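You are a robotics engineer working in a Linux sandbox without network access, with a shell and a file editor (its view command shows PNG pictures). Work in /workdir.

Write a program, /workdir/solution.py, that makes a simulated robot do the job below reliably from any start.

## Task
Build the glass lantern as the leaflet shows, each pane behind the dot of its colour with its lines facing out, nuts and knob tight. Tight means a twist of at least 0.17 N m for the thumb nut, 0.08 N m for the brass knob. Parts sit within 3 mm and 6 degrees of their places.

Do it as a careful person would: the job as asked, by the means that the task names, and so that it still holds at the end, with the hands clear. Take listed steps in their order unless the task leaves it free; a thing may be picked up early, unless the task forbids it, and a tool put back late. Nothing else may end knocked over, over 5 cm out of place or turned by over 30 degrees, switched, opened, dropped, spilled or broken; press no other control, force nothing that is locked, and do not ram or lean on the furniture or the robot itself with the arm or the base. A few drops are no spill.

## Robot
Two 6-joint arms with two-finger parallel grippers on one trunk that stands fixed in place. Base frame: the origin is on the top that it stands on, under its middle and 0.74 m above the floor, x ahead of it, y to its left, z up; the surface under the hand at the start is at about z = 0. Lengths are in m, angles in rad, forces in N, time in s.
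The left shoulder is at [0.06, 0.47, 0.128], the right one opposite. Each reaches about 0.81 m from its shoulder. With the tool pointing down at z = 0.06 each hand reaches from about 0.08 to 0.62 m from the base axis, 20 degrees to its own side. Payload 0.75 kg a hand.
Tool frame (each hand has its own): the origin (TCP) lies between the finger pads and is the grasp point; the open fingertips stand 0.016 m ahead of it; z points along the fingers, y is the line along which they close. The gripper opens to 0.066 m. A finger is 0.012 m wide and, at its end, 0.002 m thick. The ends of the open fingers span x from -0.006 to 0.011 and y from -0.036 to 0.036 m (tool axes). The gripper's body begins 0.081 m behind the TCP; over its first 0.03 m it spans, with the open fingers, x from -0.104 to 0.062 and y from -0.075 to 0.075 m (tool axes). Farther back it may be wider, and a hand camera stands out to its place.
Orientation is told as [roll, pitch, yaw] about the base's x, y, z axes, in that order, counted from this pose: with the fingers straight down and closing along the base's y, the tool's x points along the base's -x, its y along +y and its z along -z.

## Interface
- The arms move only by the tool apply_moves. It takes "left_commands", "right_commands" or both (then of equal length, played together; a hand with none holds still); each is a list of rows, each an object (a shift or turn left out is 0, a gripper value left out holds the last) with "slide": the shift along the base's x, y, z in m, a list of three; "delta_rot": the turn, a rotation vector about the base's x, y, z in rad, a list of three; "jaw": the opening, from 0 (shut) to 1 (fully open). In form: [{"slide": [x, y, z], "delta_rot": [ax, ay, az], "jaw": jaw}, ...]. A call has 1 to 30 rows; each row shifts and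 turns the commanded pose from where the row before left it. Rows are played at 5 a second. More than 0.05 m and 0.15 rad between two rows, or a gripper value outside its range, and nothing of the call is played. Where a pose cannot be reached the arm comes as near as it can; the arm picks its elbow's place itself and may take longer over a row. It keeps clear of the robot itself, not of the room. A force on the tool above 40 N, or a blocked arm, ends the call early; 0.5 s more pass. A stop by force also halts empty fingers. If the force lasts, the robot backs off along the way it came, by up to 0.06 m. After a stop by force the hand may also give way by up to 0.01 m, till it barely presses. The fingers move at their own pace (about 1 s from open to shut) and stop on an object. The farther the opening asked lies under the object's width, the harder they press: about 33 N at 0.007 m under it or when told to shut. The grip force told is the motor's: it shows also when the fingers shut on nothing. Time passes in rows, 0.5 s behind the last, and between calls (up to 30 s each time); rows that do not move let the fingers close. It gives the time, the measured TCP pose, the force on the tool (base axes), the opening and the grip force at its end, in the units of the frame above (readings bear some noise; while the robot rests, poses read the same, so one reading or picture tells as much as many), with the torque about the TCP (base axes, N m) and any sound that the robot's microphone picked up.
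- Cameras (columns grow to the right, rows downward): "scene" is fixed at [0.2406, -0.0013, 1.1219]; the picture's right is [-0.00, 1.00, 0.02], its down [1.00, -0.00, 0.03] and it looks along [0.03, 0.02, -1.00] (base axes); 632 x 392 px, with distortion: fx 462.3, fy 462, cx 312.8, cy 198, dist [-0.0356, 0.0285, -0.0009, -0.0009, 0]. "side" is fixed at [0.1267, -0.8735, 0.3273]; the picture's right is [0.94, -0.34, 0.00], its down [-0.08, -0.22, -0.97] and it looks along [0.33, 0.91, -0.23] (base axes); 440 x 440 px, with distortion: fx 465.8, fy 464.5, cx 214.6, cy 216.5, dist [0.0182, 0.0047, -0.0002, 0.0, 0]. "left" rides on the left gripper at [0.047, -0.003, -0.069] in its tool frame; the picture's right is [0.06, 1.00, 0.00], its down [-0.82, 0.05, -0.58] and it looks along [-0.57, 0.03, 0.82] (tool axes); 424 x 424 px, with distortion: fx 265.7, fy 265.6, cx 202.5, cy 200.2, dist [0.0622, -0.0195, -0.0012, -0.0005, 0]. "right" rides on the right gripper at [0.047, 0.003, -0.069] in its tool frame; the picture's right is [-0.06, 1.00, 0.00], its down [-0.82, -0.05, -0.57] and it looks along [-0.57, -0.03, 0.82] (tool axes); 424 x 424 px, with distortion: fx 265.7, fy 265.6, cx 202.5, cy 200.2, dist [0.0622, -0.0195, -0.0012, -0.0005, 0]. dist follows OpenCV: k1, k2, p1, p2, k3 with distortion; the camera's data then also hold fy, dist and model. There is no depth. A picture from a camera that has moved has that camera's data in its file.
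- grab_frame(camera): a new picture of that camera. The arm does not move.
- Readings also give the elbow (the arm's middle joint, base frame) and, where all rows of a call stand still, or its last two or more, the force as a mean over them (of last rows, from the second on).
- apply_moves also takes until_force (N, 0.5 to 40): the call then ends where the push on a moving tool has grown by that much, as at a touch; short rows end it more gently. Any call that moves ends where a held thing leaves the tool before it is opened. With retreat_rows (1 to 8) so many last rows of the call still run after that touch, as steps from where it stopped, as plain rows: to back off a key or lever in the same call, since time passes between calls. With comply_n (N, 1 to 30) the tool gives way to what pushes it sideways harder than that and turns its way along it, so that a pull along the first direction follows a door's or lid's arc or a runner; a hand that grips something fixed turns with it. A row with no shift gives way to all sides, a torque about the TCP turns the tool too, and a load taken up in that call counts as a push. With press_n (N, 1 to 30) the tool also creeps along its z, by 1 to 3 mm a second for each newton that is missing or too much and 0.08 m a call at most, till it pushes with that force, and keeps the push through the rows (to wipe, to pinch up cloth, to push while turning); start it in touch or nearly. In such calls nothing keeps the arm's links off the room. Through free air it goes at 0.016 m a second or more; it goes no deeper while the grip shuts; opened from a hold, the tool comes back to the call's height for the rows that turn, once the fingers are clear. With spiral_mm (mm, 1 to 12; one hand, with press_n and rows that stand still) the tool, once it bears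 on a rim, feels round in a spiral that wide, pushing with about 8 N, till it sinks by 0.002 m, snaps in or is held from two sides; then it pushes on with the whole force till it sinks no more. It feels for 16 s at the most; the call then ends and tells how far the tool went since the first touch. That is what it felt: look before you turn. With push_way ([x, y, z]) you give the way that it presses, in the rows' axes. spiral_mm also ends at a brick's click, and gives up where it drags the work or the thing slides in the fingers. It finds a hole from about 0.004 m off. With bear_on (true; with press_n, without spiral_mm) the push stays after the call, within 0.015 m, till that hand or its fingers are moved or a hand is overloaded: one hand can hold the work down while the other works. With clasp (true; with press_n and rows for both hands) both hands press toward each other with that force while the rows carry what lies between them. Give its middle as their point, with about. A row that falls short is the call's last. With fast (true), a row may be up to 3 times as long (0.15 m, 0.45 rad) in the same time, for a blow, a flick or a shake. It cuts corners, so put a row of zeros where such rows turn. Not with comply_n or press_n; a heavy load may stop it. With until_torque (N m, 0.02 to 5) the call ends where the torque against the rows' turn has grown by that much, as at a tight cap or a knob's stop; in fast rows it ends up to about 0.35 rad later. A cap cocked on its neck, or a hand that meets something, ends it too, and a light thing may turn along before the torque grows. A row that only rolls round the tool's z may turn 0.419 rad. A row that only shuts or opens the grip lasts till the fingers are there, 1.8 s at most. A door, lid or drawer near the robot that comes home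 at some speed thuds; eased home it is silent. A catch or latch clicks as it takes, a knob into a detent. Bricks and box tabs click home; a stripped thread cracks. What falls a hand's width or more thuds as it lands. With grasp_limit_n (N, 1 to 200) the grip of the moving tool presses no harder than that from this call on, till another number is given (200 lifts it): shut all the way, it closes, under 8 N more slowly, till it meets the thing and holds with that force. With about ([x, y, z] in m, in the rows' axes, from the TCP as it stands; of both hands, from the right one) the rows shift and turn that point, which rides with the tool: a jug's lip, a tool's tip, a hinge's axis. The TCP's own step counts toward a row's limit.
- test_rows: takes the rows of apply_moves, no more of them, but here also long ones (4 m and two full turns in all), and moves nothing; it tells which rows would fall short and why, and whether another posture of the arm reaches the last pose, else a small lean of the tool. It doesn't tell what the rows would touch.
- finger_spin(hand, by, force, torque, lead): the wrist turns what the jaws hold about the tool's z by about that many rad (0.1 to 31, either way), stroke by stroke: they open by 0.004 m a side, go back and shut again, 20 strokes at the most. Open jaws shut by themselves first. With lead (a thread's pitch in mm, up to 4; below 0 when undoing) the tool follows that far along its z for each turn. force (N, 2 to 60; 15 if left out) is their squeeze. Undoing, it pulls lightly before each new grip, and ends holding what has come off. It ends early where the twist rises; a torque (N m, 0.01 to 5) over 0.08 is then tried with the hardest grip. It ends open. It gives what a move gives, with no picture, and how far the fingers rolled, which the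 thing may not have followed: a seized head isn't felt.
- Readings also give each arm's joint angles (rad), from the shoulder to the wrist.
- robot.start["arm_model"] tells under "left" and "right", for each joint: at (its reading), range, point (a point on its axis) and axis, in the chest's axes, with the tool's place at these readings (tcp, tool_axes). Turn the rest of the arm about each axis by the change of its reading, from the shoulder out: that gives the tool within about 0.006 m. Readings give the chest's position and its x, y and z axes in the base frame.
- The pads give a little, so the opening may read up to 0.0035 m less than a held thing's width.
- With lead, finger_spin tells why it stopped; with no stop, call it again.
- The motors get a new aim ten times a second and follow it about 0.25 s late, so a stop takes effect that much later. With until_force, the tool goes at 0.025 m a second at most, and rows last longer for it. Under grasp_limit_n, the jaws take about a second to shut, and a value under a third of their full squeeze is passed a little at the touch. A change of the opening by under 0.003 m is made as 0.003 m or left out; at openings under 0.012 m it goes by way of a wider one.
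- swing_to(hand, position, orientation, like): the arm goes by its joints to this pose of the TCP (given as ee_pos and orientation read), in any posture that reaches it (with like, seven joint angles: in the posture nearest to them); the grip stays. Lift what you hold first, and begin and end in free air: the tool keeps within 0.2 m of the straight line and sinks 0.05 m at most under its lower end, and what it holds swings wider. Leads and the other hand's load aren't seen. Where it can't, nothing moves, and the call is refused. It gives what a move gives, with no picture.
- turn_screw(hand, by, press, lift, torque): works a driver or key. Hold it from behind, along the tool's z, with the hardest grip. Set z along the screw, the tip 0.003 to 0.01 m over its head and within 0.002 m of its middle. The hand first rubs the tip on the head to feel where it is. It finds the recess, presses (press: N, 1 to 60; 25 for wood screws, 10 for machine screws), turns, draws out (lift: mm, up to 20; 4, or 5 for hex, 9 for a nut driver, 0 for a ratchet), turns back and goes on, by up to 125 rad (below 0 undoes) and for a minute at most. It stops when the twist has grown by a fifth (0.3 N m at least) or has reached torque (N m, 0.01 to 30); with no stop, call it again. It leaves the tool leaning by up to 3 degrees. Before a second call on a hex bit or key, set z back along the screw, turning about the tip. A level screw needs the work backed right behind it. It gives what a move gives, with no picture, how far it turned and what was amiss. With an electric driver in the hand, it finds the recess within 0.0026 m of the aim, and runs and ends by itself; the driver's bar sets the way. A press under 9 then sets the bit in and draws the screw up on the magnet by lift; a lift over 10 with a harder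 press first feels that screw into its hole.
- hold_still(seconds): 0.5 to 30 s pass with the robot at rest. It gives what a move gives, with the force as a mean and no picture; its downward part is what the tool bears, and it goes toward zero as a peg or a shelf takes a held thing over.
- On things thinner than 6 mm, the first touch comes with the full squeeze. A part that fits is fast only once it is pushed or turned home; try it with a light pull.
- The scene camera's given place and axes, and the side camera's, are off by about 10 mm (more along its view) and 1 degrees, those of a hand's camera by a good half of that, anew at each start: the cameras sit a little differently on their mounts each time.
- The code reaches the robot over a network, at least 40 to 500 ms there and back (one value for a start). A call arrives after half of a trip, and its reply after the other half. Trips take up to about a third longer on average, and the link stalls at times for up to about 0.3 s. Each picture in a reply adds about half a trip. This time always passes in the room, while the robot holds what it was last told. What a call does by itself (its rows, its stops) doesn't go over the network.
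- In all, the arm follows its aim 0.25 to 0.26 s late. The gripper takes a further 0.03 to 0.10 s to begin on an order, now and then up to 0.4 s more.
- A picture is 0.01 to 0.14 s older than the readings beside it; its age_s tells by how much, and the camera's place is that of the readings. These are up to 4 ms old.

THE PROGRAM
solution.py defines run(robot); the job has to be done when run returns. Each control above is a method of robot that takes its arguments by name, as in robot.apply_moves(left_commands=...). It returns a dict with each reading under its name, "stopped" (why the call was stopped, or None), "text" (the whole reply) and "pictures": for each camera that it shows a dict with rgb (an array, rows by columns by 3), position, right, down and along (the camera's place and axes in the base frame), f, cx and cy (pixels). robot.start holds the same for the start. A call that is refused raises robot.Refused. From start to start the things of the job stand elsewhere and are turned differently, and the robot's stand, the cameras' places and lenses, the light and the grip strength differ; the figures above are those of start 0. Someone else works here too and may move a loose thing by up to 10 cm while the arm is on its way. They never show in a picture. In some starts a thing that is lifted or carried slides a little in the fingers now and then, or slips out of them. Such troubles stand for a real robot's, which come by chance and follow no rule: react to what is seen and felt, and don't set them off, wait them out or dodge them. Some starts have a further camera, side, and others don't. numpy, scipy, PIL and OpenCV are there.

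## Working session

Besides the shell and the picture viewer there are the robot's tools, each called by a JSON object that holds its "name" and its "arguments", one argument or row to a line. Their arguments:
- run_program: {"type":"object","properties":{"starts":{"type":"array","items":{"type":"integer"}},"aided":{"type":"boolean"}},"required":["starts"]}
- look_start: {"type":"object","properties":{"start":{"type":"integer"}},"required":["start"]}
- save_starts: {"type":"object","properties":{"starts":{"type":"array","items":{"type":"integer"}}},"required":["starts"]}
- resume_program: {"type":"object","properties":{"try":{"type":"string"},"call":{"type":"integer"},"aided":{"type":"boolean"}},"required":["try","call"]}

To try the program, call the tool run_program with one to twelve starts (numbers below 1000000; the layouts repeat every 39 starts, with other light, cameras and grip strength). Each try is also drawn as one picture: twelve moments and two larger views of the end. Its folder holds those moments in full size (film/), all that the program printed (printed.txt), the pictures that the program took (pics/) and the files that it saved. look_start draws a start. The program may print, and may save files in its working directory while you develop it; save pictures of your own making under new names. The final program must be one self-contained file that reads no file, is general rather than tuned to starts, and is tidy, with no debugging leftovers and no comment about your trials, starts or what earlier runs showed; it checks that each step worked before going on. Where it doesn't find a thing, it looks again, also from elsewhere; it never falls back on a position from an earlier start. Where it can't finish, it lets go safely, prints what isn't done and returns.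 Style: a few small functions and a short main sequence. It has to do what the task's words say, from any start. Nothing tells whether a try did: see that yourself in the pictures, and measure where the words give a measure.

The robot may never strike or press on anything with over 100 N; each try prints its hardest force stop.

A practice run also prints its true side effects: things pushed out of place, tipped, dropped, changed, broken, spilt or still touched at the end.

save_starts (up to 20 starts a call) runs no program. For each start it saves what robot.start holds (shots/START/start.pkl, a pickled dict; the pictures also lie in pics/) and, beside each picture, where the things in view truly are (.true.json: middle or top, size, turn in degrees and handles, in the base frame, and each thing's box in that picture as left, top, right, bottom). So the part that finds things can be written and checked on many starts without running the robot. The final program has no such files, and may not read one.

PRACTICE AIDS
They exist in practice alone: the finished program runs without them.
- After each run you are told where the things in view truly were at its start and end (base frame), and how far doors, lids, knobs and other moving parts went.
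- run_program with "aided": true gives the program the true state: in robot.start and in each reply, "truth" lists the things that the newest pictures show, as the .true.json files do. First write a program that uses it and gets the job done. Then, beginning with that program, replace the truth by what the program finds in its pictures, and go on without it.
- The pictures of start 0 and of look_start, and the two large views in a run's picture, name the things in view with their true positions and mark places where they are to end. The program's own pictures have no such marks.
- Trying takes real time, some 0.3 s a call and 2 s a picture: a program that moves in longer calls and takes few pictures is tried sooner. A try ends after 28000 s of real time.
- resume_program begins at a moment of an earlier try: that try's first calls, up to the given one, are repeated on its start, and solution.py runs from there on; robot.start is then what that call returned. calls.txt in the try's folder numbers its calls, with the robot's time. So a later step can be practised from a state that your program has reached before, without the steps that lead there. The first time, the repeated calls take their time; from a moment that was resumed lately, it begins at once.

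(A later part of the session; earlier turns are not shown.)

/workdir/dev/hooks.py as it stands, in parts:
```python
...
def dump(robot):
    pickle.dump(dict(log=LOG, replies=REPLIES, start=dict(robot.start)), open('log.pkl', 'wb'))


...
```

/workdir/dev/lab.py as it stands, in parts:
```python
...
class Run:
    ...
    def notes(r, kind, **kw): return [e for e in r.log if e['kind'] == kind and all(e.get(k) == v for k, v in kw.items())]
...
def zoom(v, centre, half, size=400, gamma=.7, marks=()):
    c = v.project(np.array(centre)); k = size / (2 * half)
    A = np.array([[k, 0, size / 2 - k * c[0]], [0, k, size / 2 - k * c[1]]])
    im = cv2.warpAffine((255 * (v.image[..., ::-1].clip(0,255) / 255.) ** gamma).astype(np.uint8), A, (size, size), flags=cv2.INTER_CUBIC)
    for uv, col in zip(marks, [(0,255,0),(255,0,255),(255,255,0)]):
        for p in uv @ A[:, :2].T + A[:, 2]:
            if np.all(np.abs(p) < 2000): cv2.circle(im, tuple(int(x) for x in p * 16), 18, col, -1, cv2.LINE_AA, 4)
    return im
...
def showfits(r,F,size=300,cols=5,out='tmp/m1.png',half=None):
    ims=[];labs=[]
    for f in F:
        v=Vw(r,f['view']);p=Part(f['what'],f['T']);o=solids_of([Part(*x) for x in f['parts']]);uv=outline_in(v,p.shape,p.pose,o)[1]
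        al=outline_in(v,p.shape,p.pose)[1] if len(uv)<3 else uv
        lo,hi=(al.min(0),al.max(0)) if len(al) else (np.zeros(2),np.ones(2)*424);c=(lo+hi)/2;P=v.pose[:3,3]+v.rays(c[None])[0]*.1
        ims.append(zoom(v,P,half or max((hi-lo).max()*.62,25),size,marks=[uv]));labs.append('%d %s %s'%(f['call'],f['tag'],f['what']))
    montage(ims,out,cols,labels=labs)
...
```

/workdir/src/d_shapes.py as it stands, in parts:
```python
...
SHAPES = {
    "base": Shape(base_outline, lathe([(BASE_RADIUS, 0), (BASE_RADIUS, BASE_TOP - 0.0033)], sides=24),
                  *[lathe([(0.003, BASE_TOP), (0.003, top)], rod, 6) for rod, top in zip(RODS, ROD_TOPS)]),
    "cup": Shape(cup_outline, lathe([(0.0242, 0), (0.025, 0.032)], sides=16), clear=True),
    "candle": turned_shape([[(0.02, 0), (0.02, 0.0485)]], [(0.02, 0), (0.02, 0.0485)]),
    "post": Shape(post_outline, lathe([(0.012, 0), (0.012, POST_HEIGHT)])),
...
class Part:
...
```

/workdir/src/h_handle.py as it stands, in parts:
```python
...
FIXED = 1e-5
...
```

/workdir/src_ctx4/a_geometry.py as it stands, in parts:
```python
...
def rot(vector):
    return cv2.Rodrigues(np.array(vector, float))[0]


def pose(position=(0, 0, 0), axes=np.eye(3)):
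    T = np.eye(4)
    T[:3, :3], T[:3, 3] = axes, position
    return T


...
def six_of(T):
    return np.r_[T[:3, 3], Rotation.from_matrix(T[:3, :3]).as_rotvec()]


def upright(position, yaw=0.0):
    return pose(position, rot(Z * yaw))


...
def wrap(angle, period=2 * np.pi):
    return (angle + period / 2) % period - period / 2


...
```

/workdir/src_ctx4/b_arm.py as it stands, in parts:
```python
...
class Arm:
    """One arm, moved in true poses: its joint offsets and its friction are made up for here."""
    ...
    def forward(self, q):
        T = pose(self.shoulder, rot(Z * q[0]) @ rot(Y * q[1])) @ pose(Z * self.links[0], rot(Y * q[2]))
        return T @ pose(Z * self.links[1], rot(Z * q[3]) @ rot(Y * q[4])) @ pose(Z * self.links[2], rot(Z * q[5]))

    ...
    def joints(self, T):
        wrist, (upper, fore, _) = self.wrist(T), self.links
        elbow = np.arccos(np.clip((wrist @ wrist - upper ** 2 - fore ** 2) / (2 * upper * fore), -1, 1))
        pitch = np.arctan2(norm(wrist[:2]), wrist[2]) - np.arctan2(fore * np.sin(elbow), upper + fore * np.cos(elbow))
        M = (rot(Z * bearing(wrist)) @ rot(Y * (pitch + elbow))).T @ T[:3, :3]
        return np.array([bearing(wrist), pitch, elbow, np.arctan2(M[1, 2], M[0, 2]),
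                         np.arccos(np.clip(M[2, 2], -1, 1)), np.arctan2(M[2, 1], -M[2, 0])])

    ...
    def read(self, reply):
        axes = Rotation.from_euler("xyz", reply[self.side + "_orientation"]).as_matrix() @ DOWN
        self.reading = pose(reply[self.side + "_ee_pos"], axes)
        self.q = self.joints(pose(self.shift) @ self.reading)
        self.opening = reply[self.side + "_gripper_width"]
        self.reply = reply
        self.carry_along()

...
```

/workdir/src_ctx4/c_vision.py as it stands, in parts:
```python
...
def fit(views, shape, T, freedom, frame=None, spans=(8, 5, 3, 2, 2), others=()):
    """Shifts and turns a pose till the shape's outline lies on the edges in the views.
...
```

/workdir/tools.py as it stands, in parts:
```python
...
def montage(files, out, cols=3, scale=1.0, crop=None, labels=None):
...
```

```bash
cd /workdir; awk '/---- knob/{f=1} f' runs/024_start25/printed.txt | grep -v "fit lantern" | cut -c1-150 | head -75; cat > tmp/a.py <<'E'
from dev.lab import *
r=Run('024_start25')
F=[f for f in r.notes('fit') if f['what']=='knob' and f['tag']=='standing/screw_on'][:9]
ims=[]
for f in F:
    v=Vw(r,f['view']); ims.append(zoom(v,f['T'][:3,3]-.01*Z,130,360))
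montage(ims,'tmp/m1.png',5,labels=[f['call'] for f in F])
import re
for name in ('024_start4','024_start7','024_start25','024_start2'):
    r=Run(name)
    for n,(nm,kw,q) in r.replies.items():
        for l in q['text'].split('\n'):
            if 'sound' in l or 'heard' in l or 'micro' in l: print(name,n,l)
E
./py tmp/a.py
```

```text
843 ---- knob
  843 plan knob  right cost 0.14 lean 0.00 q5 0.11 -> -0.06  (0.1s)
  845 fit standing/take knob 0.85 n53 -0.7 -0.0 0.2 0.0 -0.0 -0.0
  847 fit standing/close_in knob 0.85 n55 -0.2 0.2 -0.0 0.0 -0.0 -0.0
  849 fit standing/close_in knob 0.66 n56 0.2 0.1 0.1 0.0 -0.0 -0.0
  852 fit held/take knob 0.77 n28 0.6 0.3 -0.5 0.3 -0.6 -0.0
  855 fit held/hover knob 0.84 n28 0.2 0.0 -3.2 -0.1 0.1 -0.0
  855 fit standing/locate cap 0.94 n91 0.1 0.4 0.0 -0.0 -0.0 0.0
  857 fit held/line_up knob 0.77 n28 -0.0 0.0 0.2 -0.2 0.2 -0.0
  857 fit standing/locate cap 0.96 n69 0.0 -0.0 -0.1 -0.0 -0.0 0.0
  857 LINED probe [0. 0.] off [0.33 0.63 1.74] turn 0.0 tilt [-2.2  1. ] [ 7.9 19.9  4.8]
  860 twist 5.400 did 5.412 tcp [ 1.  -0.9 33.8] torque [0.32, -0.18, 0.04] [ -7.2 -17.5  -8.1] 0.0239
  861 fit held/screw_on knob 0.81 n28 -0.1 0.8 -0.7 3.4 0.3 0.1
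  865 fit standing/locate cap 0.97 n74 1.7 -0.0 0.1 0.0 -0.0 0.0
  865 fit standing/screw_on knob 0.77 n54 0.5 0.6 1.0 0.0 0.0 -0.0
  867 fit standing/close_in knob 0.81 n56 -0.3 -0.0 -0.5 -0.0 0.0 -0.0
  870 twist 5.400 did 5.409 tcp [-0.6  0.9 27.4] torque [0.25, -0.14, 0.06] [ -6.8 -15.3   0.8] 0.0239
  871 fit held/screw_on knob 0.83 n28 -0.1 -0.4 -0.1 -0.2 0.0 -0.0
  875 fit standing/locate cap 0.97 n74 -0.1 0.6 -0.1 -0.0 -0.0 0.0
  875 fit standing/screw_on knob 0.79 n54 -0.2 0.1 -0.2 -0.0 0.0 -0.0
  877 fit standing/close_in knob 0.81 n56 0.4 0.4 0.5 -0.0 0.0 -0.0
  879 fit standing/close_in knob 0.74 n56 0.4 0.2 0.5 -0.0 0.0 -0.0
  882 twist 5.400 did 5.409 tcp [-0.2  3.4 28.8] torque [-0.1, -0.11, 0.03] [-4.4 -9.5 -0.2] 0.0239
  883 fit held/screw_on knob 0.80 n28 0.3 -0.6 -0.3 -0.4 -0.0 -0.0
  887 fit standing/locate cap 0.96 n74 -0.1 0.2 -0.2 -0.0 -0.0 0.0
  887 fit standing/screw_on knob 0.77 n55 -0.3 -0.3 0.2 0.0 0.0 -0.0
  889 fit standing/close_in knob 0.78 n56 0.2 0.2 0.1 0.0 0.0 -0.0
  891 fit standing/close_in knob 0.74 n56 -0.3 0.1 0.1 -0.0 -0.0 0.0
  893 fit standing/close_in knob 0.78 n56 0.4 -0.1 0.1 0.0 0.0 -0.0
  896 twist 5.400 did 5.409 tcp [-2.1 -1.4 24.4] torque [0.19, -0.11, 0.02] [ -5.2 -13.4  -0.5] 0.0238
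  897 fit held/screw_on knob 0.87 n28 0.2 -0.9 -0.1 -0.5 -0.1 -0.0
  901 fit standing/locate cap 0.95 n73 -1.7 -0.3 0.2 -0.0 -0.0 0.0
  901 fit standing/screw_on knob 0.75 n54 0.4 0.3 -0.4 -0.0 0.0 0.0
  903 fit standing/close_in knob 0.74 n56 -0.4 -0.0 -0.2 -0.0 0.0 0.0
  905 fit standing/close_in knob 0.76 n56 0.0 0.2 -0.1 -0.0 0.0 0.0
  908 twist 5.400 did 5.409 tcp [ 0.1 -0.1 25.5] torque [0.25, -0.04, 0.09] [ -5.2 -13.1  -0.2] 0.0239
  909 fit held/screw_on knob 0.81 n29 0.3 -0.5 0.2 -0.3 -0.0 -0.0
  913 fit standing/locate cap 0.96 n73 0.8 -0.4 -0.1 -0.0 -0.0 0.0
  913 fit standing/screw_on knob 0.79 n55 -0.1 0.5 -0.1 -0.0 0.0 -0.0
  915 fit standing/close_in knob 0.80 n56 0.3 0.1 0.4 0.0 0.0 -0.0
  917 fit standing/close_in knob 0.77 n56 -0.1 0.2 0.2 0.0 0.0 -0.0
  920 twist 5.400 did 5.399 tcp [ 0.2  0.8 30.4] torque [0.23, -0.08, 0.07] [ -7.9 -16.5  -1.3] 0.0239
  921 fit held/screw_on knob 0.70 n28 0.0 -0.4 -0.0 0.3 0.0 0.0
  925 fit standing/locate cap 0.95 n71 0.5 0.2 0.1 -0.0 -0.0 0.0
  925 fit standing/screw_on knob 0.77 n55 0.0 0.4 -1.9 -0.0 0.0 0.0
  927 fit standing/close_in knob 0.68 n56 0.4 0.8 0.5 0.0 0.0 -0.0
  929 fit standing/close_in knob 0.65 n56 0.3 -0.0 0.4 0.0 0.0 -0.0
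  932 twist 5.400 did 5.406 tcp [-0.1  3.9 27.2] torque [0.3, -0.24, 0.04] [ -7.6 -16.4  -0.1] 0.0241
  933 fit held/screw_on knob 0.71 n28 0.3 -0.5 -0.7 -0.3 -0.0 -0.0
  937 fit standing/locate cap 0.96 n74 0.2 0.4 -0.1 -0.0 -0.0 0.0
  937 fit standing/screw_on knob 0.80 n54 -0.5 -0.5 -0.2 -0.0 0.0 -0.0
  939 fit standing/close_in knob 0.75 n56 0.3 0.2 0.5 0.0 0.0 -0.0
  941 fit standing/close_in knob 0.74 n56 0.0 0.0 0.1 0.0 -0.0 -0.0
  944 twist 5.400 did 5.410 tcp [-0.2  2.  23.1] torque [0.27, -0.27, 0.05] [ -7.3 -16.3   0.9] 0.0239
  945 fit held/screw_on knob 0.80 n28 0.2 -0.8 -0.6 -0.4 -0.0 -0.0
  949 fit standing/locate cap 0.95 n73 0.1 0.4 0.3 -0.0 -0.0 0.0
  949 fit standing/screw_on knob 0.76 n54 -0.2 0.1 0.3 -0.0 0.0 0.0
  951 fit standing/close_in knob 0.74 n56 -0.6 0.0 -0.3 -0.0 0.0 -0.0
  953 fit standing/close_in knob 0.71 n56 0.2 0.2 0.0 -0.0 0.0 -0.0
  955 fit standing/close_in knob 0.71 n56 0.7 0.3 0.8 -0.0 0.0 -0.0
  958 twist 5.400 did 5.411 tcp [-2.   2.3 23.8] torque [0.37, -0.29, 0.14] [ -6.1 -13.2   1. ] 0.0239
  959 fit held/screw_on knob 0.76 n28 0.0 -1.3 0.5 -0.5 -0.0 -0.0
  963 fit standing/locate cap 0.96 n74 -1.2 -0.0 -0.2 -0.0 -0.0 0.0
  963 fit standing/screw_on knob 0.77 n54 -0.5 0.4 0.1 -0.0 0.0 -0.0
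  965 fit standing/close_in knob 0.73 n56 0.3 0.4 0.7 -0.0 0.0 0.0
  967 fit standing/close_in knob 0.74 n56 0.5 0.1 0.6 0.0 0.0 0.0
Trouble: the knob does not get tight
Traceback (most recent call last):
  File "solution.py", line 1566, in persist
    return step(bench, *arguments)
  File "solution.py", line 1721, in install
    print('%d ----' % CALLS[0], seat.name); _install(bench, seat)
                                            ~~~~~~~~^^^^^^^^^^^^^
  File "solution.py", line 1549, in install
    (screw_on if seat.torque else insert)(bench, arm, seat)
024_start7 615 heard: thud
```

View /workdir/tmp/m1.png

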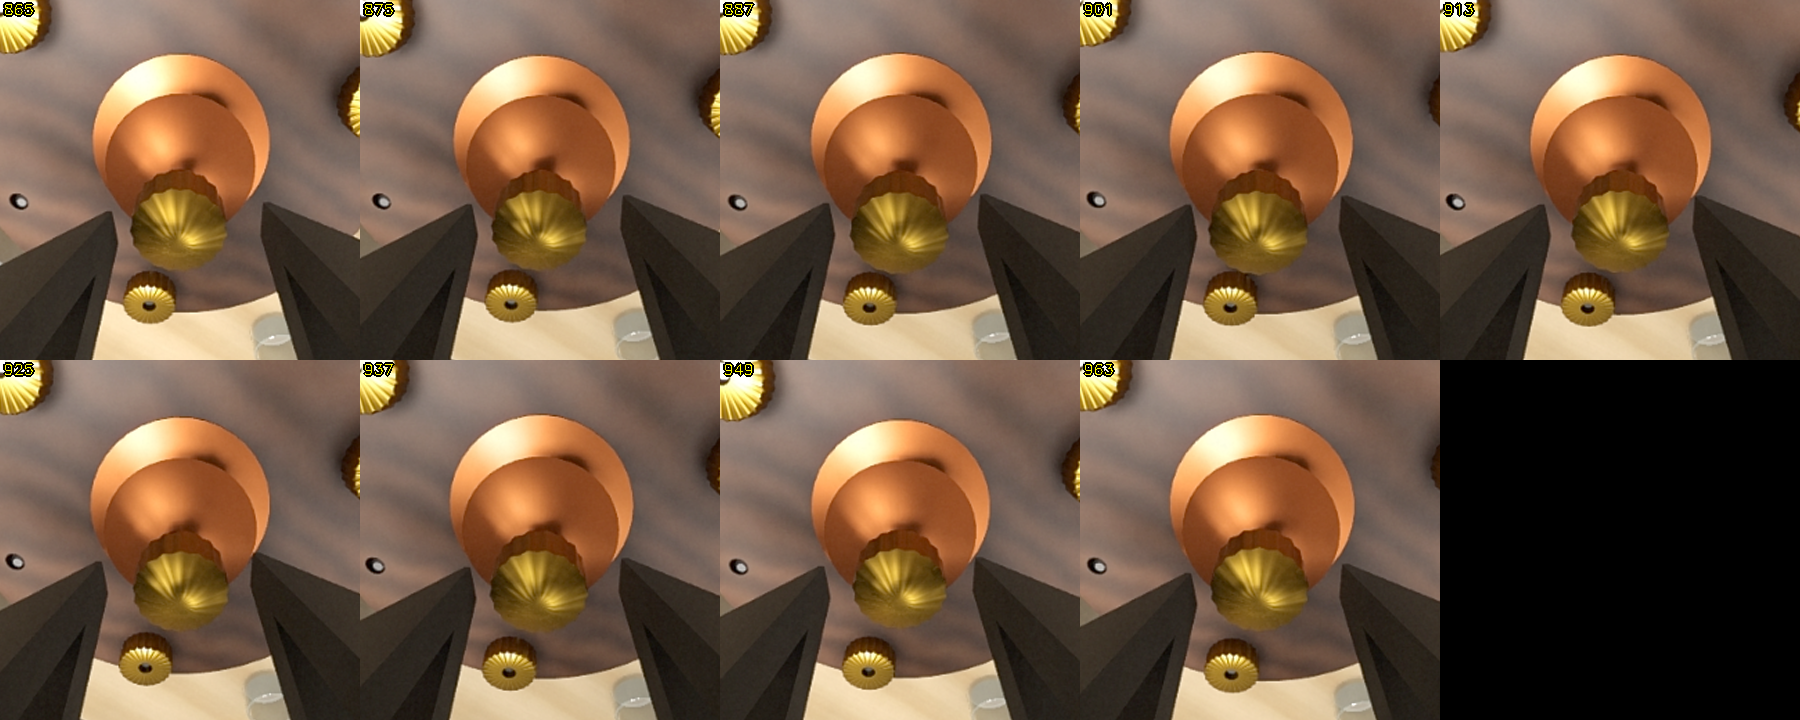

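```bash
cd /workdir; cat > tmp/a.py <<'E'
from dev.lab import *
r=Run('024_start25')
F=[f for f in r.notes('fit') if f['what']=='knob' and f['tag'].startswith('standing') and f['call']>850]
for f in F:
    cap=[p for k,p in f['parts'] if k=='cap'][0]; ring=[p for k,p in f['parts'] if k=='ring'][0]
    v=Vw(r,f['view'])
    c,sh,_=fit([v],SHAPES['cap'],cap,[.002,.002,.002,FIXED,FIXED,FIXED],others=Part('knob',f['T']).solids)
    k,s2,_=fit([v],SHAPES['knob'],upright(np.r_[c[:2,3],f['T'][2,3]]),[FIXED,FIXED,.003,FIXED,FIXED,FIXED])
    print(f['call'],'knob-cap',((f['T']-c)[:3,3]*1e3).round(1),'z only %.1f'%((k-c)[2,3]*1e3),'%.2f %.2f'%(sh,s2),'cap-ring',((c-ring)[:3,3]*1e3).round(1))
E
./py tmp/a.py; ls pics | head -40; ls runs/003*/pics runs/004*/pics | head -60
```

```text
865 knob-cap [ 0.4  0.3 43. ] z only 42.1 0.97 0.84 cap-ring [1.2 0.4 3.3]
867 knob-cap [ 0.3  0.3 42.8] z only 42.2 0.95 0.85 cap-ring [1.1 0.4 3. ]
875 knob-cap [-0.2  0.1 41.2] z only 41.4 0.97 0.81 cap-ring [1.1 1.  3.2]
877 knob-cap [-0.   0.3 41.8] z only 41.5 0.95 0.76 cap-ring [1.3 1.2 3.1]
879 knob-cap [ 0.5  0.5 42.4] z only 41.7 0.97 0.76 cap-ring [1.2 1.2 3. ]
887 knob-cap [ 0.3  0.3 41.3] z only 40.8 0.96 0.79 cap-ring [1.  1.2 3. ]
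889 knob-cap [ 0.4  0.4 41.5] z only 40.9 0.97 0.78 cap-ring [1.1 1.3 2.9]
891 knob-cap [ 0.3  0.3 41.4] z only 40.8 0.95 0.86 cap-ring [0.9 1.5 3.2]
893 knob-cap [ 0.5  0.4 41.6] z only 40.9 0.94 0.83 cap-ring [1.2 1.4 3. ]
901 knob-cap [ 0.3  0.2 40.7] z only 40.0 0.96 0.76 cap-ring [-0.6  0.9  3.2]
903 knob-cap [-0.   0.3 40.2] z only 40.1 0.98 0.73 cap-ring [-0.7  0.7  3.4]
905 knob-cap [-0.2  0.3 39.9] z only 40.0 0.97 0.71 cap-ring [-0.6  0.9  3.6]
913 knob-cap [ 0.2  0.2 39.7] z only 39.5 0.96 0.78 cap-ring [0.1 0.5 3.1]
915 knob-cap [ 0.3  0.4 40. ] z only 39.4 0.98 0.81 cap-ring [0.3 0.4 3.2]
917 knob-cap [ 0.4  0.4 40.1] z only 39.5 0.97 0.79 cap-ring [0.1 0.6 3.2]
925 knob-cap [ 0.3  0.2 38.9] z only 38.3 0.95 0.77 cap-ring [0.6 0.7 3.2]
927 knob-cap [ 0.6  0.7 39.4] z only 38.5 0.98 0.70 cap-ring [0.6 1.  3.2]
929 knob-cap [ 0.7  0.7 39.5] z only 38.6 0.97 0.67 cap-ring [0.9 0.9 3.5]
937 knob-cap [ 0.2  0.3 38.1] z only 37.8 0.96 0.80 cap-ring [0.8 1.1 3.1]
939 knob-cap [ 0.4  0.4 38.3] z only 37.7 0.98 0.82 cap-ring [0.9 1.  3.3]
941 knob-cap [ 0.4  0.4 38.5] z only 37.7 0.97 0.79 cap-ring [1.  1.1 3.2]
949 knob-cap [ 0.1  0.  36.9] z only 36.6 0.95 0.79 cap-ring [0.9 1.5 3.3]
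951 knob-cap [-0.3  0.1 36.7] z only 36.9 0.98 0.71 cap-ring [0.7 1.4 3.3]
953 knob-cap [-0.2  0.2 36.8] z only 36.8 0.98 0.74 cap-ring [0.8 1.6 3.2]
955 knob-cap [ 0.4  0.4 37.7] z only 36.9 0.96 0.83 cap-ring [0.9 1.7 3. ]
963 knob-cap [-0.3  0.2 36.5] z only 36.7 0.96 0.73 cap-ring [-0.3  1.4  3.2]
965 knob-cap [ 0.   0.4 36.8] z only 36.4 0.96 0.72 cap-ring [-0.3  1.6  3.5]
967 knob-cap [ 0.5  0.7 37.7] z only 36.8 0.97 0.62 cap-ring [-0.3  1.4  3.2]
runs/003_start0/pics:
000_left.json
000_left.png
000_right.json
000_right.png
000_scene.json
000_scene.png
000_side.json
000_side.png
002_left.json
002_left.png
004_left.json
004_left.png
007_left.json
007_left.png
010_left.json
010_left.png
013_left.json
013_left.png
016_left.json
016_left.png
019_left.json
019_left.png
024_left.json
024_left.png
026_left.json
026_left.png
029_left.json
029_left.png
031_left.json
031_left.png
035_left.json
035_left.png
037_left.json
037_left.png
040_scene.json
040_scene.png
042_right.json
042_right.png
046_right.json
046_right.png
050_right.json
050_right.png
051_side.json
051_side.png

runs/004_start0/pics:
000_left.json
000_left.png
000_right.json
000_right.png
000_scene.json
000_scene.png
000_side.json
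000_side.png

runs/004_start1/pics:
000_left.json
000_left.png
000_right.json
```

```bash
cd /workdir; python3 - <<'E'
from tools import *
fs=sorted(glob.glob('runs/003_start0/pics/0*_left.png')+glob.glob('runs/003_start0/pics/0*_right.png'))
print(len(fs))
montage(fs,'tmp/m1.png',8,scale=.45)
E
ls tmp | head -50
```

```text
18
a.py
blob.py
cal1.pkl
cal2.pkl
m1.png
m2.png
p.png
skip.py
```

View /workdir/tmp/m1.png

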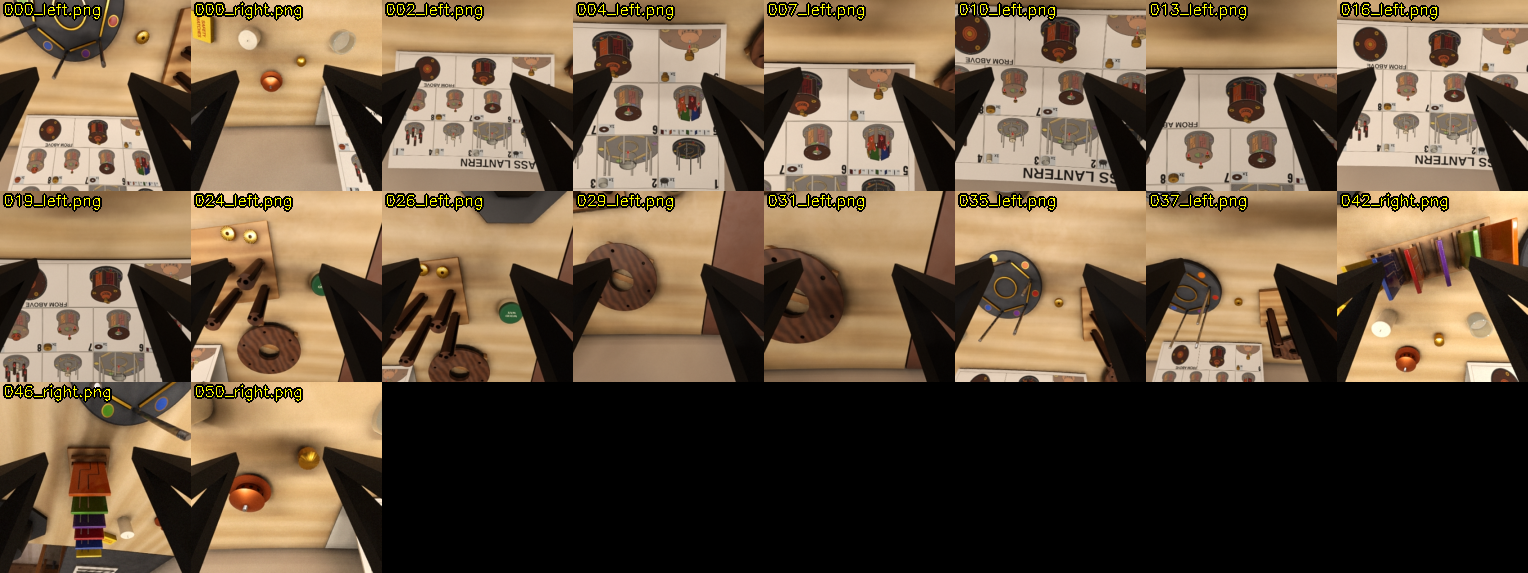

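```bash
cd /workdir; python3 - <<'E'
from tools import *
ims=[cv2.rotate(cv2.imread('runs/003_start0/pics/%s_left.png'%n),cv2.ROTATE_180) for n in ('007','013','004')]
ims=[cv2.resize((255*(i/255.)**.75).astype(np.uint8),None,fx=1.5,fy=1.5,interpolation=cv2.INTER_CUBIC) for i in ims]
montage(ims,'tmp/m1.png',3)
E
```

```text
(no output)
```

View /workdir/tmp/m1.png

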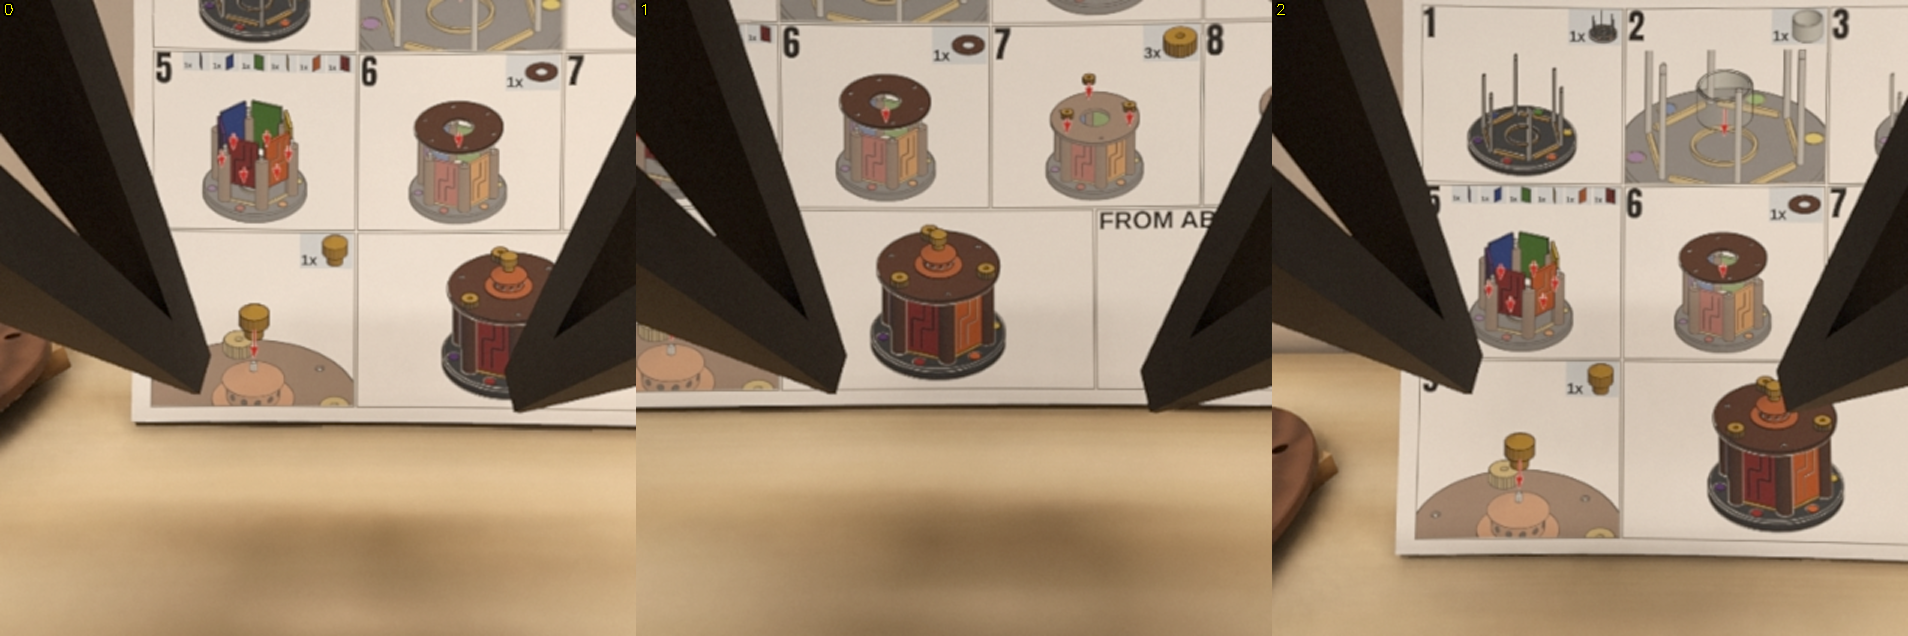

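```bash
cd /workdir; cat > tmp/a.py <<'E'
from dev.lab import *
r=Run('024_start4')
F=[f for f in r.notes('fit') if f['what']=='nut' and f['call'] in (464,472,476,480,486,530,534,540,550,615,619,623,694,698,721)]
showfits(r,F,size=360,cols=5,half=75)
E
./py tmp/a.py
```

```text
(no output)
```

View /workdir/tmp/m1.png

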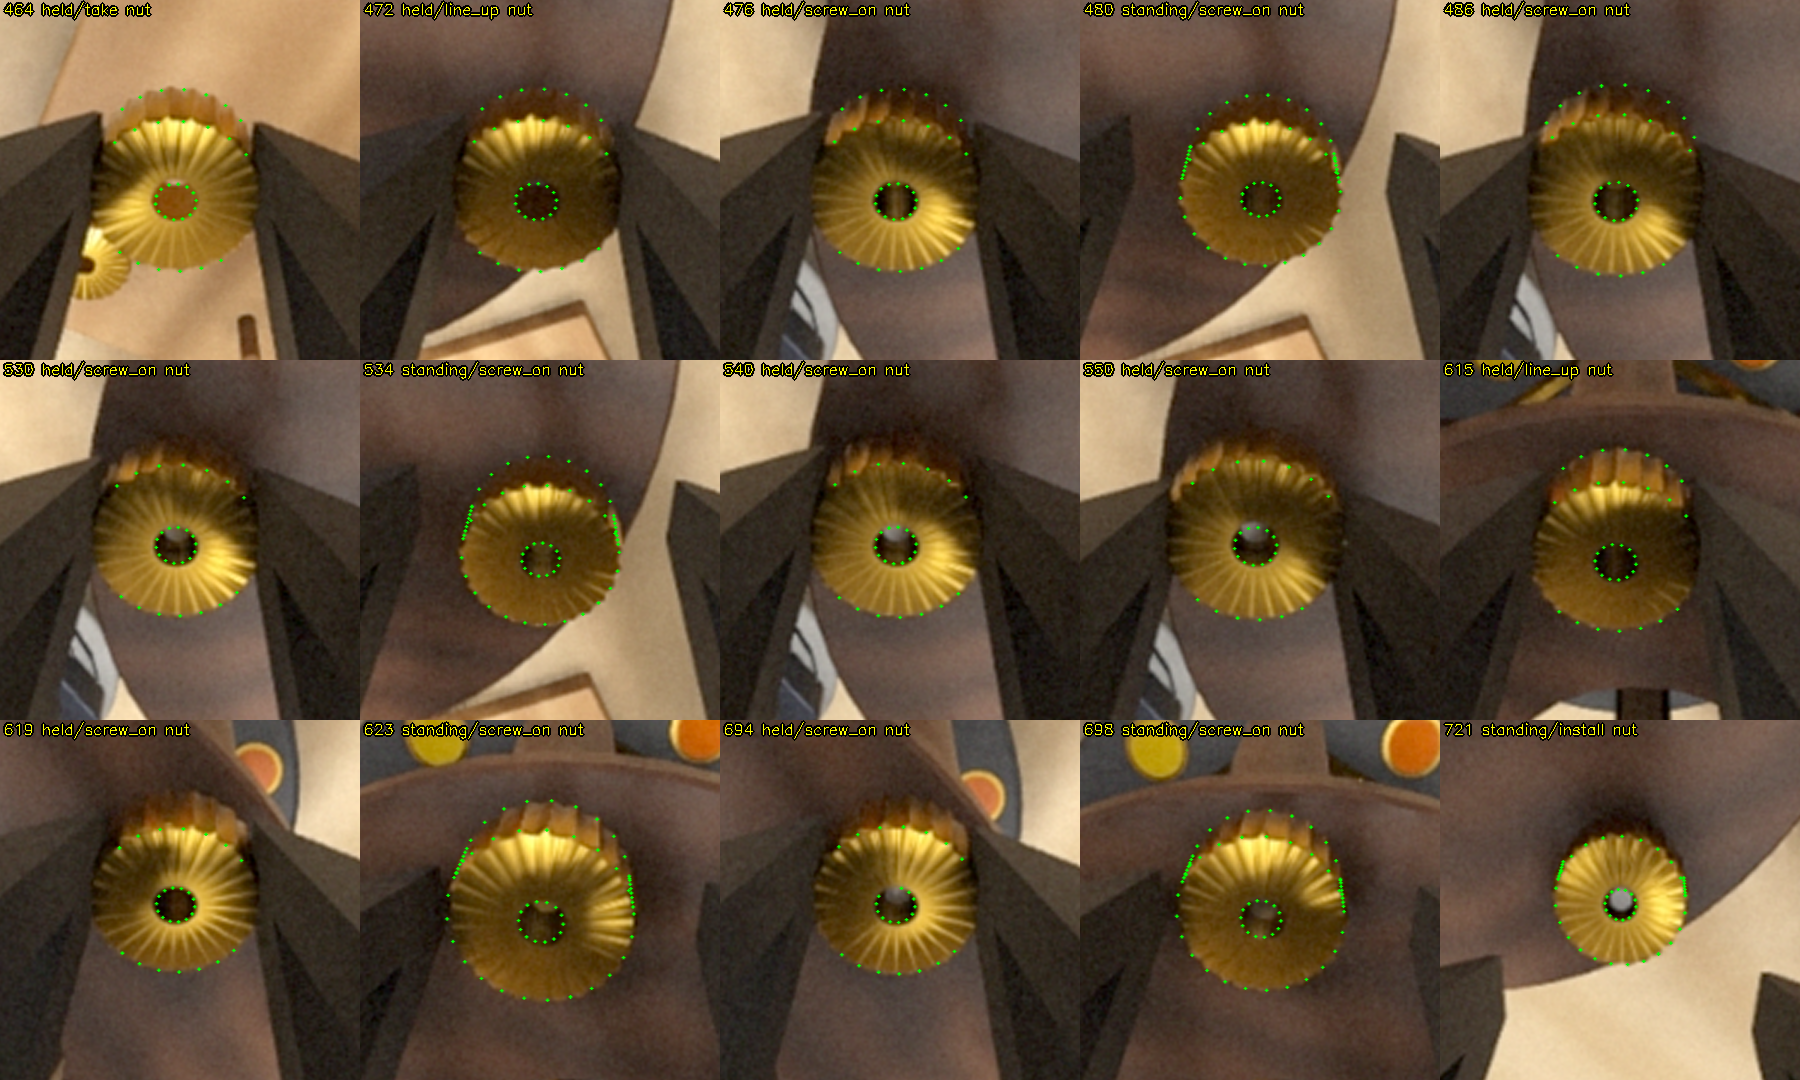

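```bash
cd /workdir; cat > dev/stiff.py <<'E'
from dev.lab import *
class R: pass
def jac(a,q):
    T=a.forward(q);return np.array([np.r_[(a.forward(q+e)-T)[:3,3],six_of(a.forward(q+e)@inv(T))[3:]] for e in np.eye(6)*1e-6]).T/1e-6
D=[]
for name in ('024_start4','024_start7','024_start25','024_start2','023_start7','023_start22','023_start24'):
  r=Run(name); R.start=r.start
  for side in ('left','right'):
    a=Arm(R,side); C=a.forward(a.aim); rec=[]
    for n in sorted(r.replies):
        nm,kw,q=r.replies[n]
        if nm=='finger_spin': break
        if nm!='apply_moves': continue
        rows=kw.get(side+'_commands')
        if q.get('stopped') and rows or 'out of reach' in q['text']: break
        if not rows: continue
        for row in rows:
            C=pose(C[:3,3]+row.get('slide',np.zeros(3)), rot(row.get('delta_rot',np.zeros(3)))@C[:3,:3])
        a.read(q)
        tau=jac(a,a.q).T@np.r_[q[side+'_ft_force'],q[side+'_wrist_torque']]
        if q[side+'_finger_force']<3: rec.append((C.copy(),a.q.copy(),tau))
    Q=np.array([x[1] for x in rec]);TAU=np.array([x[2] for x in rec])
    f=np.sin(Q[:,1]+Q[:,2]);l=np.sin(Q[:,1])+f
    def lag(x): return np.array([wrap(a.joints(pose(x[:3])@C@pose(0*Z,rot(x[3:6])))-q) for C,q,_ in rec])
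    def res(x):
        e=lag(x); e[:,1]-=x[12]*l+x[14]*f; e[:,2]-=x[13]*f
        return ((e*x[6:12]+TAU)/[.3,.3,.3,.15,.15,.03]).ravel()
    s=least_squares(res,np.r_[np.zeros(6),43,265,227,10,37,10,-.015,-.006,0],x_scale=np.r_[[.01]*6,[10]*6,.01,.01,.01]); x=s.x
    print(name,side,len(rec),(x[:6]*1e3).round(1),'K',x[6:12].round(0),'sag',(x[12:]*1e3).round(1),'rms',res(x).reshape(-1,6).std(0).round(2),'tau sd',TAU.std(0).round(2))
E
./py dev/stiff.py
```

```text
Traceback (most recent call last):
  File "/workdir/dev/stiff.py", line 1, in <module>
    from dev.lab import *
  File "/workdir/dev/dev.py", line 4, in <module>
    _run, _snap, _refit, _line_up, _plan, _spot, _read_table, _twist, _lane, _pull, _install, _shift, _study = run, snap, refit, line_up, plan, spot_base, read_table, twist, lane_for, pull_base, install, shift_part, study_base
                                                                                                               ^^^
NameError: name 'run' is not defined
```

```bash
cd /workdir; cp dev/stiff.py tmp/a.py; ./py tmp/a.py
```

```text
024_start4 left 175 [  4.2  -2.2  -4.1   1.3   2.7 -16.2] K [  1.  15. 121.   1. -66.   0.] sag [ 28.9 -27.7 -32.2] rms [ 1.31  5.82  9.4   1.18 12.71  1.15] tau sd [0.39 1.78 3.61 0.18 2.11 0.03]
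024_start4 right 85 [ 0.4  0.3  0.3  2.1 10.8 -2.1] K [   5.  -26.  110.    4. -106.    1.] sag [-51.1 -13.2  27.1] rms [ 1.49  2.86  7.67  1.16 11.13  1.09] tau sd [0.45 1.1  3.03 0.17 2.06 0.03]
024_start7 left 105 [-2.9  0.   4.1 -4.2  0.6 20.2] K [  1.  11. 105.   8. -13.   0.] sag [  83.2  -25.2 -127. ] rms [ 1.4   5.56  8.49  1.22 12.71  1.15] tau sd [0.42 1.7  3.12 0.19 1.92 0.03]
024_start7 right 59 [  6.5   3.2   3.3   7.5  12.4 -13. ] K [ -6. -22.  50.   2. -73.   0.] sag [-60.9  -5.2  44.4] rms [1.08 1.73 8.02 1.21 9.57 1.37] tau sd [0.33 0.93 2.89 0.18 1.87 0.04]
024_start25 left 144 [ 0.8 -2.5 -1.6 -5.5  4.6  0.3] K [  17.    0.  196.   -7. -120.    0.] sag [ 37670.2    -15.  -32181.1] rms [ 1.33  6.39  7.78  1.64 12.84  1.09] tau sd [0.41 1.93 3.63 0.25 2.19 0.03]
024_start25 right 97 [ 5.7 -1.6  1.2  1.9  6.6 11.5] K [   5.    0.  113.   -1. -105.    1.] sag [ -8471.5    -11.9 448570.4] rms [ 1.35  4.95  8.32  1.16 11.54  1.13] tau sd [0.4  1.48 3.24 0.17 2.03 0.04]
024_start2 left 143 [ 2.3 -2.1  0.4 -5.6  3.7 -4.5] K [  5.  12. 140.  -5. -98.   2.] sag [ 82.4 -23.8 -85.7] rms [ 1.18  5.46  8.69  1.25 11.76  1.25] tau sd [0.35 1.69 3.33 0.19 2.04 0.04]
024_start2 right 78 [ 4.3  0.9 -0.   4.8  8.8  1. ] K [   9.  -38.  167.   11. -136.    1.] sag [-14.6 -17.1  -0.2] rms [ 1.47  5.13  7.59  1.33 12.19  1.21] tau sd [0.44 1.64 3.59 0.2  2.26 0.04]
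023_start7 left 69 [-0.2 -1.5 -1.7 -3.5  3.   2. ] K [  42.   57.  243.   -3. -141.    2.] sag [  5.  -10.8 -10.8] rms [1.37 5.74 5.39 1.46 9.99 1.16] tau sd [0.44 1.93 3.09 0.22 1.67 0.04]
023_start7 right 27 [  4.3   2.2   0.4   0.8   8.1 -15.7] K [  -8.  -32.  187.   14. -181.    1.] sag [-63.7 -18.4  45.2] rms [1.35 1.43 5.75 1.38 9.64 1.2 ] tau sd [0.41 0.99 3.16 0.22 2.04 0.04]
023_start22 left 67 [-0.9 -3.5 -0.5 -7.8  2.8  4. ] K [   4.   42.  196.   10. -142.    1.] sag [ 30.  -10.9 -36.1] rms [1.31 4.73 5.06 1.14 8.34 0.81] tau sd [0.39 1.65 2.74 0.17 1.55 0.03]
023_start22 right 27 [    5.4     4.8     0.6   -19.      5.1 -3111.9] K [  -9.    0.   93.   12. -119.    0.] sag [ 28808.6    -16.6 -18778.5] rms [ 1.73  1.93  8.18  1.7  10.79  1.11] tau sd [0.54 1.05 3.41 0.26 2.19 0.03]
023_start24 left 72 [-3.1 -0.7  2.1 -5.8  4.8  6.9] K [ 20.   9. 196.  -1. -21.   1.] sag [ 70.2 -18.5 -88.6] rms [ 1.23  5.22  5.68  1.35 12.12  1.12] tau sd [0.41 1.59 3.08 0.2  1.82 0.03]
023_start24 right 27 [  6.    5.6   2.3  -1.4  15.8 -31.7] K [ -5. -16.  40.  -0. -59.   1.] sag [-78.9  -3.8  65.4] rms [1.79 1.46 7.32 1.49 9.   1.2 ] tau sd [0.55 0.86 2.78 0.22 1.9  0.04]
```

```bash
cd /workdir; sed -i 's/T=a.forward(q);return np.array(\[np.r_\[(a.forward(q+e)-T)\[:3,3\],/T=a.forward(q);return np.array([np.r_[a.wrist(a.forward(q+e))-a.wrist(T),/' dev/stiff.py; cp dev/stiff.py tmp/a.py; ./py tmp/a.py
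```

```text
024_start4 left 175 [-0.6 -1.  -1.4 -6.1  2.6 -1.3] K [ 17. 111.  73.   1.   0.   2.] sag [-14.8 -21.8   7.1] rms [0.92 2.22 4.23 0.43 2.09 1.13] tau sd [0.29 1.91 1.61 0.06 0.31 0.03]
024_start4 right 85 [-1.9 -0.6 -2.8  3.6  9.3 -2.4] K [23. 99. 87. -1. 26.  1.] sag [-21.8   0.7   9.6] rms [0.84 1.87 2.93 0.48 1.84 1.11] tau sd [0.27 1.42 1.17 0.07 0.32 0.03]
024_start7 left 105 [-2.3  0.6 -1.7 -5.2 -0.7  3.2] K [ 11. 120.  67.   7.  -0.   1.] sag [ -8.2  -6.5 -11.8] rms [1.06 2.18 3.93 0.47 1.7  1.15] tau sd [0.34 1.86 1.39 0.07 0.26 0.03]
024_start7 right 59 [  1.6   0.6  -1.1   6.4   6.5 -41.1] K [ 19. 106. 113.   3.  14.   0.] sag [-19.3  -0.6   8.5] rms [0.9  1.54 3.13 0.48 1.78 1.38] tau sd [0.28 1.2  1.21 0.07 0.28 0.04]
024_start25 left 144 [-0.7 -1.6 -3.1 -5.6  3.8  1.5] K [ 24. 114. 112.   7.  24.   0.] sag [-13.6  -3.4   1.9] rms [0.81 2.02 3.41 0.47 1.86 1.09] tau sd [0.28 1.56 1.57 0.08 0.32 0.03]
024_start25 right 97 [ 2.4 -0.5 -0.6  3.6  5.6  4.8] K [ 14. 112.  92.   4.  30.   1.] sag [-20.4  -5.1  10.8] rms [0.92 2.39 3.24 0.49 1.83 1.14] tau sd [0.29 1.68 1.3  0.07 0.33 0.04]
024_start2 left 143 [-1.1 -0.9  1.6 -3.4  6.6 -0.6] K [19. 99. 69.  3.  3.  2.] sag [ -7.  -16.1  -3.6] rms [0.86 3.1  3.56 0.44 2.3  1.25] tau sd [0.27 1.79 1.35 0.07 0.35 0.04]
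024_start2 right 78 [ 1.3  0.3 -1.2  2.   7.7 -1. ] K [ 22. 111.  98.  12.  18.   1.] sag [-18.2  -5.    8.4] rms [0.87 1.81 3.08 0.56 1.67 1.21] tau sd [0.28 1.56 1.47 0.09 0.29 0.04]
023_start7 left 69 [-0.4 -0.4 -3.1 -6.1  1.1  2.5] K [ 48. 123. 159.   8.  32.   2.] sag [-14.4  -3.2   3.1] rms [0.77 1.23 2.81 0.52 1.49 1.2 ] tau sd [0.28 1.73 1.58 0.08 0.26 0.04]
023_start7 right 27 [  1.6  -0.    0.4   0.    5.7 -12.5] K [ 25. 119. 170.   1.  17.   1.] sag [-18.5 -11.5   9.5] rms [0.75 1.08 1.82 0.57 1.52 1.21] tau sd [0.24 1.35 1.29 0.09 0.25 0.04]
023_start22 left 67 [ -1.3  -2.9  -1.8 -10.8   2.4   4.3] K [  6. 105. 116.  -1.  46.   1.] sag [-7.7 -5.5 -3.8] rms [0.97 2.21 2.82 0.42 1.52 0.81] tau sd [0.29 1.63 1.35 0.06 0.34 0.03]
023_start22 right 27 [ 1.3  0.9 -1.5  3.1  6.6 -8.8] K [ 40. 110. 172.   3.  41.   1.] sag [-20.   -6.3  10.1] rms [0.87 1.33 2.77 0.46 1.4  1.1 ] tau sd [0.3  1.3  1.46 0.07 0.26 0.03]
023_start24 left 72 [-2.1 -0.2 -1.  -8.   5.2  5.7] K [ 24. 117. 139.   7.  -3.   1.] sag [-14.3 -10.7  -0.5] rms [0.79 1.81 2.57 0.53 2.09 1.13] tau sd [0.29 1.76 1.53 0.08 0.31 0.03]
023_start24 right 27 [ 0.9 -0.8 -1.8  1.3  5.2 -3. ] K [ 48. 102.  49.   5.  34.   4.] sag [-18.2   7.9   6.3] rms [0.79 1.82 3.03 0.52 1.74 1.12] tau sd [0.3  1.47 1.03 0.08 0.33 0.04]
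```

```bash
cd /workdir; cat > tmp/a.py <<'E'
from dev.lab import *
class Rb: pass
def load(name, side):
    r=Run(name); rb=Rb(); rb.start=r.start; a=Arm(rb,side); T=a.forward(a.aim); aims=[];obs=[]; t=0; cur=a.aim; q0=a.q.copy()
    tags={e['call']:e['tag'] for e in r.notes('view')}
    for n in sorted(r.replies):
        nm,kw,q=r.replies[n]
        rows=kw.get(side+'_commands',[]) if nm=='apply_moves' else []
        if nm=='finger_spin' or rows and (q.get('stopped') or 'out of reach' in q['text'] or kw.get('until_torque')): break
        if 'time' not in q: continue
        total=max(int(round((q['time']-t)/.1)),1); t=q['time']; tail=5+2*len(rows) if rows else 0
        aims+=[cur]*min(max(total-tail,0),40)
        for row in rows:
            T=pose(T[:3,3]+row.get('slide',[0,0,0]),rot(row.get('delta_rot',[0,0,0]))@T[:3,:3]); new=a.joints(T); aims+=[(cur+new)/2,new]; cur=new
        if rows:
            aims+=[cur]*5; a.read(q)
            if tags.get(n+1) not in (None,'height_held') : obs.append((len(aims)-1,a.q.copy(),tags.get(n+1)))
    return a,np.array(aims),np.array([o[0] for o in obs]),np.array([o[1] for o in obs]),[o[2] for o in obs],q0
D=[load(n,s) for n in ('024_start4','024_start7','024_start25','024_start2','023_start7','023_start22','023_start24','020_start7') for s in ('left','right')]
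N=max(len(d[1]) for d in D)
A=np.stack([np.vstack([d[1],np.tile(d[1][-1],(N-len(d[1]),1))]) for d in D],1)
def nudged(T,x): return pose(x[:3])@T@pose(0*Z,rot(x[3:6]))
H=[np.array([np.array([a.joints(nudged(a.forward(q),e))-q for e in np.eye(6)*1e-6]).T/1e-6 for q in Q]) for a,_,_,Q,_,_ in D]
JJ=[np.array([inv(h) for h in hh]) for hh in H]
def sim(p):
    al=p[:6];w=p[6:12]/1e3;cr=p[12:18]/100;q=np.array([d[5] for d in D]);out=[]
    for aim in A:
        g2=np.sin(q[:,1]+q[:,2]);g1=np.sin(q[:,1])+g2
        c=np.zeros_like(q);W=np.tile(w,(len(q),1));c[:,1]=p[18]*g1/1e3+p[21]*g2/1e3;W[:,1]+=p[19]*g1/1e3;c[:,2]=p[20]*g2/1e3
        e=aim-q-c;s=np.clip(e,-W,W);q=q+al*(e-s)+cr*s;out.append(q)
    return np.array(out)
def raw(p):
    Q=sim(p); return [d[3]-Q[d[2],i] for i,d in enumerate(D)]
S=np.array([3,3,3,3,3,3])/1e3
def res(p):
    R=[]
    for e,h in zip(raw(p),H):
        M=(h/S[:,None]).reshape(-1,6);y=(e/S).ravel();R.append(y-M@np.linalg.lstsq(M,y,rcond=None)[0])
    return np.concatenate(R)
p=np.r_[[.4]*6,2.2,8.1,9.5,2.5,4.5,2,[2]*6,-15.3,7.1,-5.8,0]
print('before',(res(p).reshape(-1,6).std(0)*3).round(2))
s=least_squares(res,p,loss='soft_l1',x_scale=np.r_[[.1]*6,[2]*6,[1]*6,2,2,2,2],max_nfev=10,diff_step=1e-2)
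print('alpha',s.x[:6],'\nwidth',s.x[6:12],'\ncreep',s.x[12:18],'\nload',s.x[18:]);print('after',(res(s.x).reshape(-1,6).std(0)*3).round(2))
pickle.dump((raw(p),raw(s.x),H,JJ,[d[4] for d in D],[d[3] for d in D]),open('tmp/fr.pkl','wb'))
E
time ./py tmp/a.py
```

```text
Traceback (most recent call last):
  File "/workdir/tmp/a.py", line 19, in <module>
    D=[load(n,s) for n in ('024_start4','024_start7','024_start25','024_start2','023_start7','023_start22','023_start24','020_start7') for s in ('left','right')]
       ~~~~^^^^^
  File "/workdir/tmp/a.py", line 4, in load
    r=Run(name); rb=Rb(); rb.start=r.start; a=Arm(rb,side); T=a.forward(a.aim); aims=[];obs=[]; t=0; cur=a.aim; q0=a.q.copy()
                                              ~~~^^^^^^^^^
  File "/workdir/solution.py", line 194, in __init__
    self.bracket = inv(self.tcp) @ camera_pose(robot.start["pictures"][side])
                                               ~~~~~~~~~~~~~~~~~~~~~~~^^^^^^
KeyError: 'left'

real	0m2.495s
user	0m2.308s
sys	0m0.239s
```

```bash
cd /workdir; sed -i "s/,'020_start7') for s/) for s/" tmp/a.py; time ./py tmp/a.py; cp tmp/a.py dev/fric2.py
```

```text
before [3.18 5.39 8.31 2.92 5.79 3.98]
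alpha [0.5701 0.7177 0.425  0.2353 0.3215 0.353 ] 
width [ 2.9655  4.0554 10.4631  1.3971  4.0444  2.1952] 
creep [2.4986 1.0617 6.7464 4.9104 8.4262 3.0627] 
load [-17.0931  11.3321  -7.7295   2.9967]
after [3.15 4.67 8.07 2.76 5.67 3.93]/workdir/tmp/a.py:30: RuntimeWarning: overflow encountered in add
  e=aim-q-c;s=np.clip(e,-W,W);q=q+al*(e-s)+cr*s;out.append(q)
/workdir/tmp/a.py:38: RuntimeWarning: overflow encountered in divide
  M=(h/S[:,None]).reshape(-1,6);y=(e/S).ravel();R.append(y-M@np.linalg.lstsq(M,y,rcond=None)[0])

real	1m8.428s
user	1m8.411s
sys	0m0.224s
```

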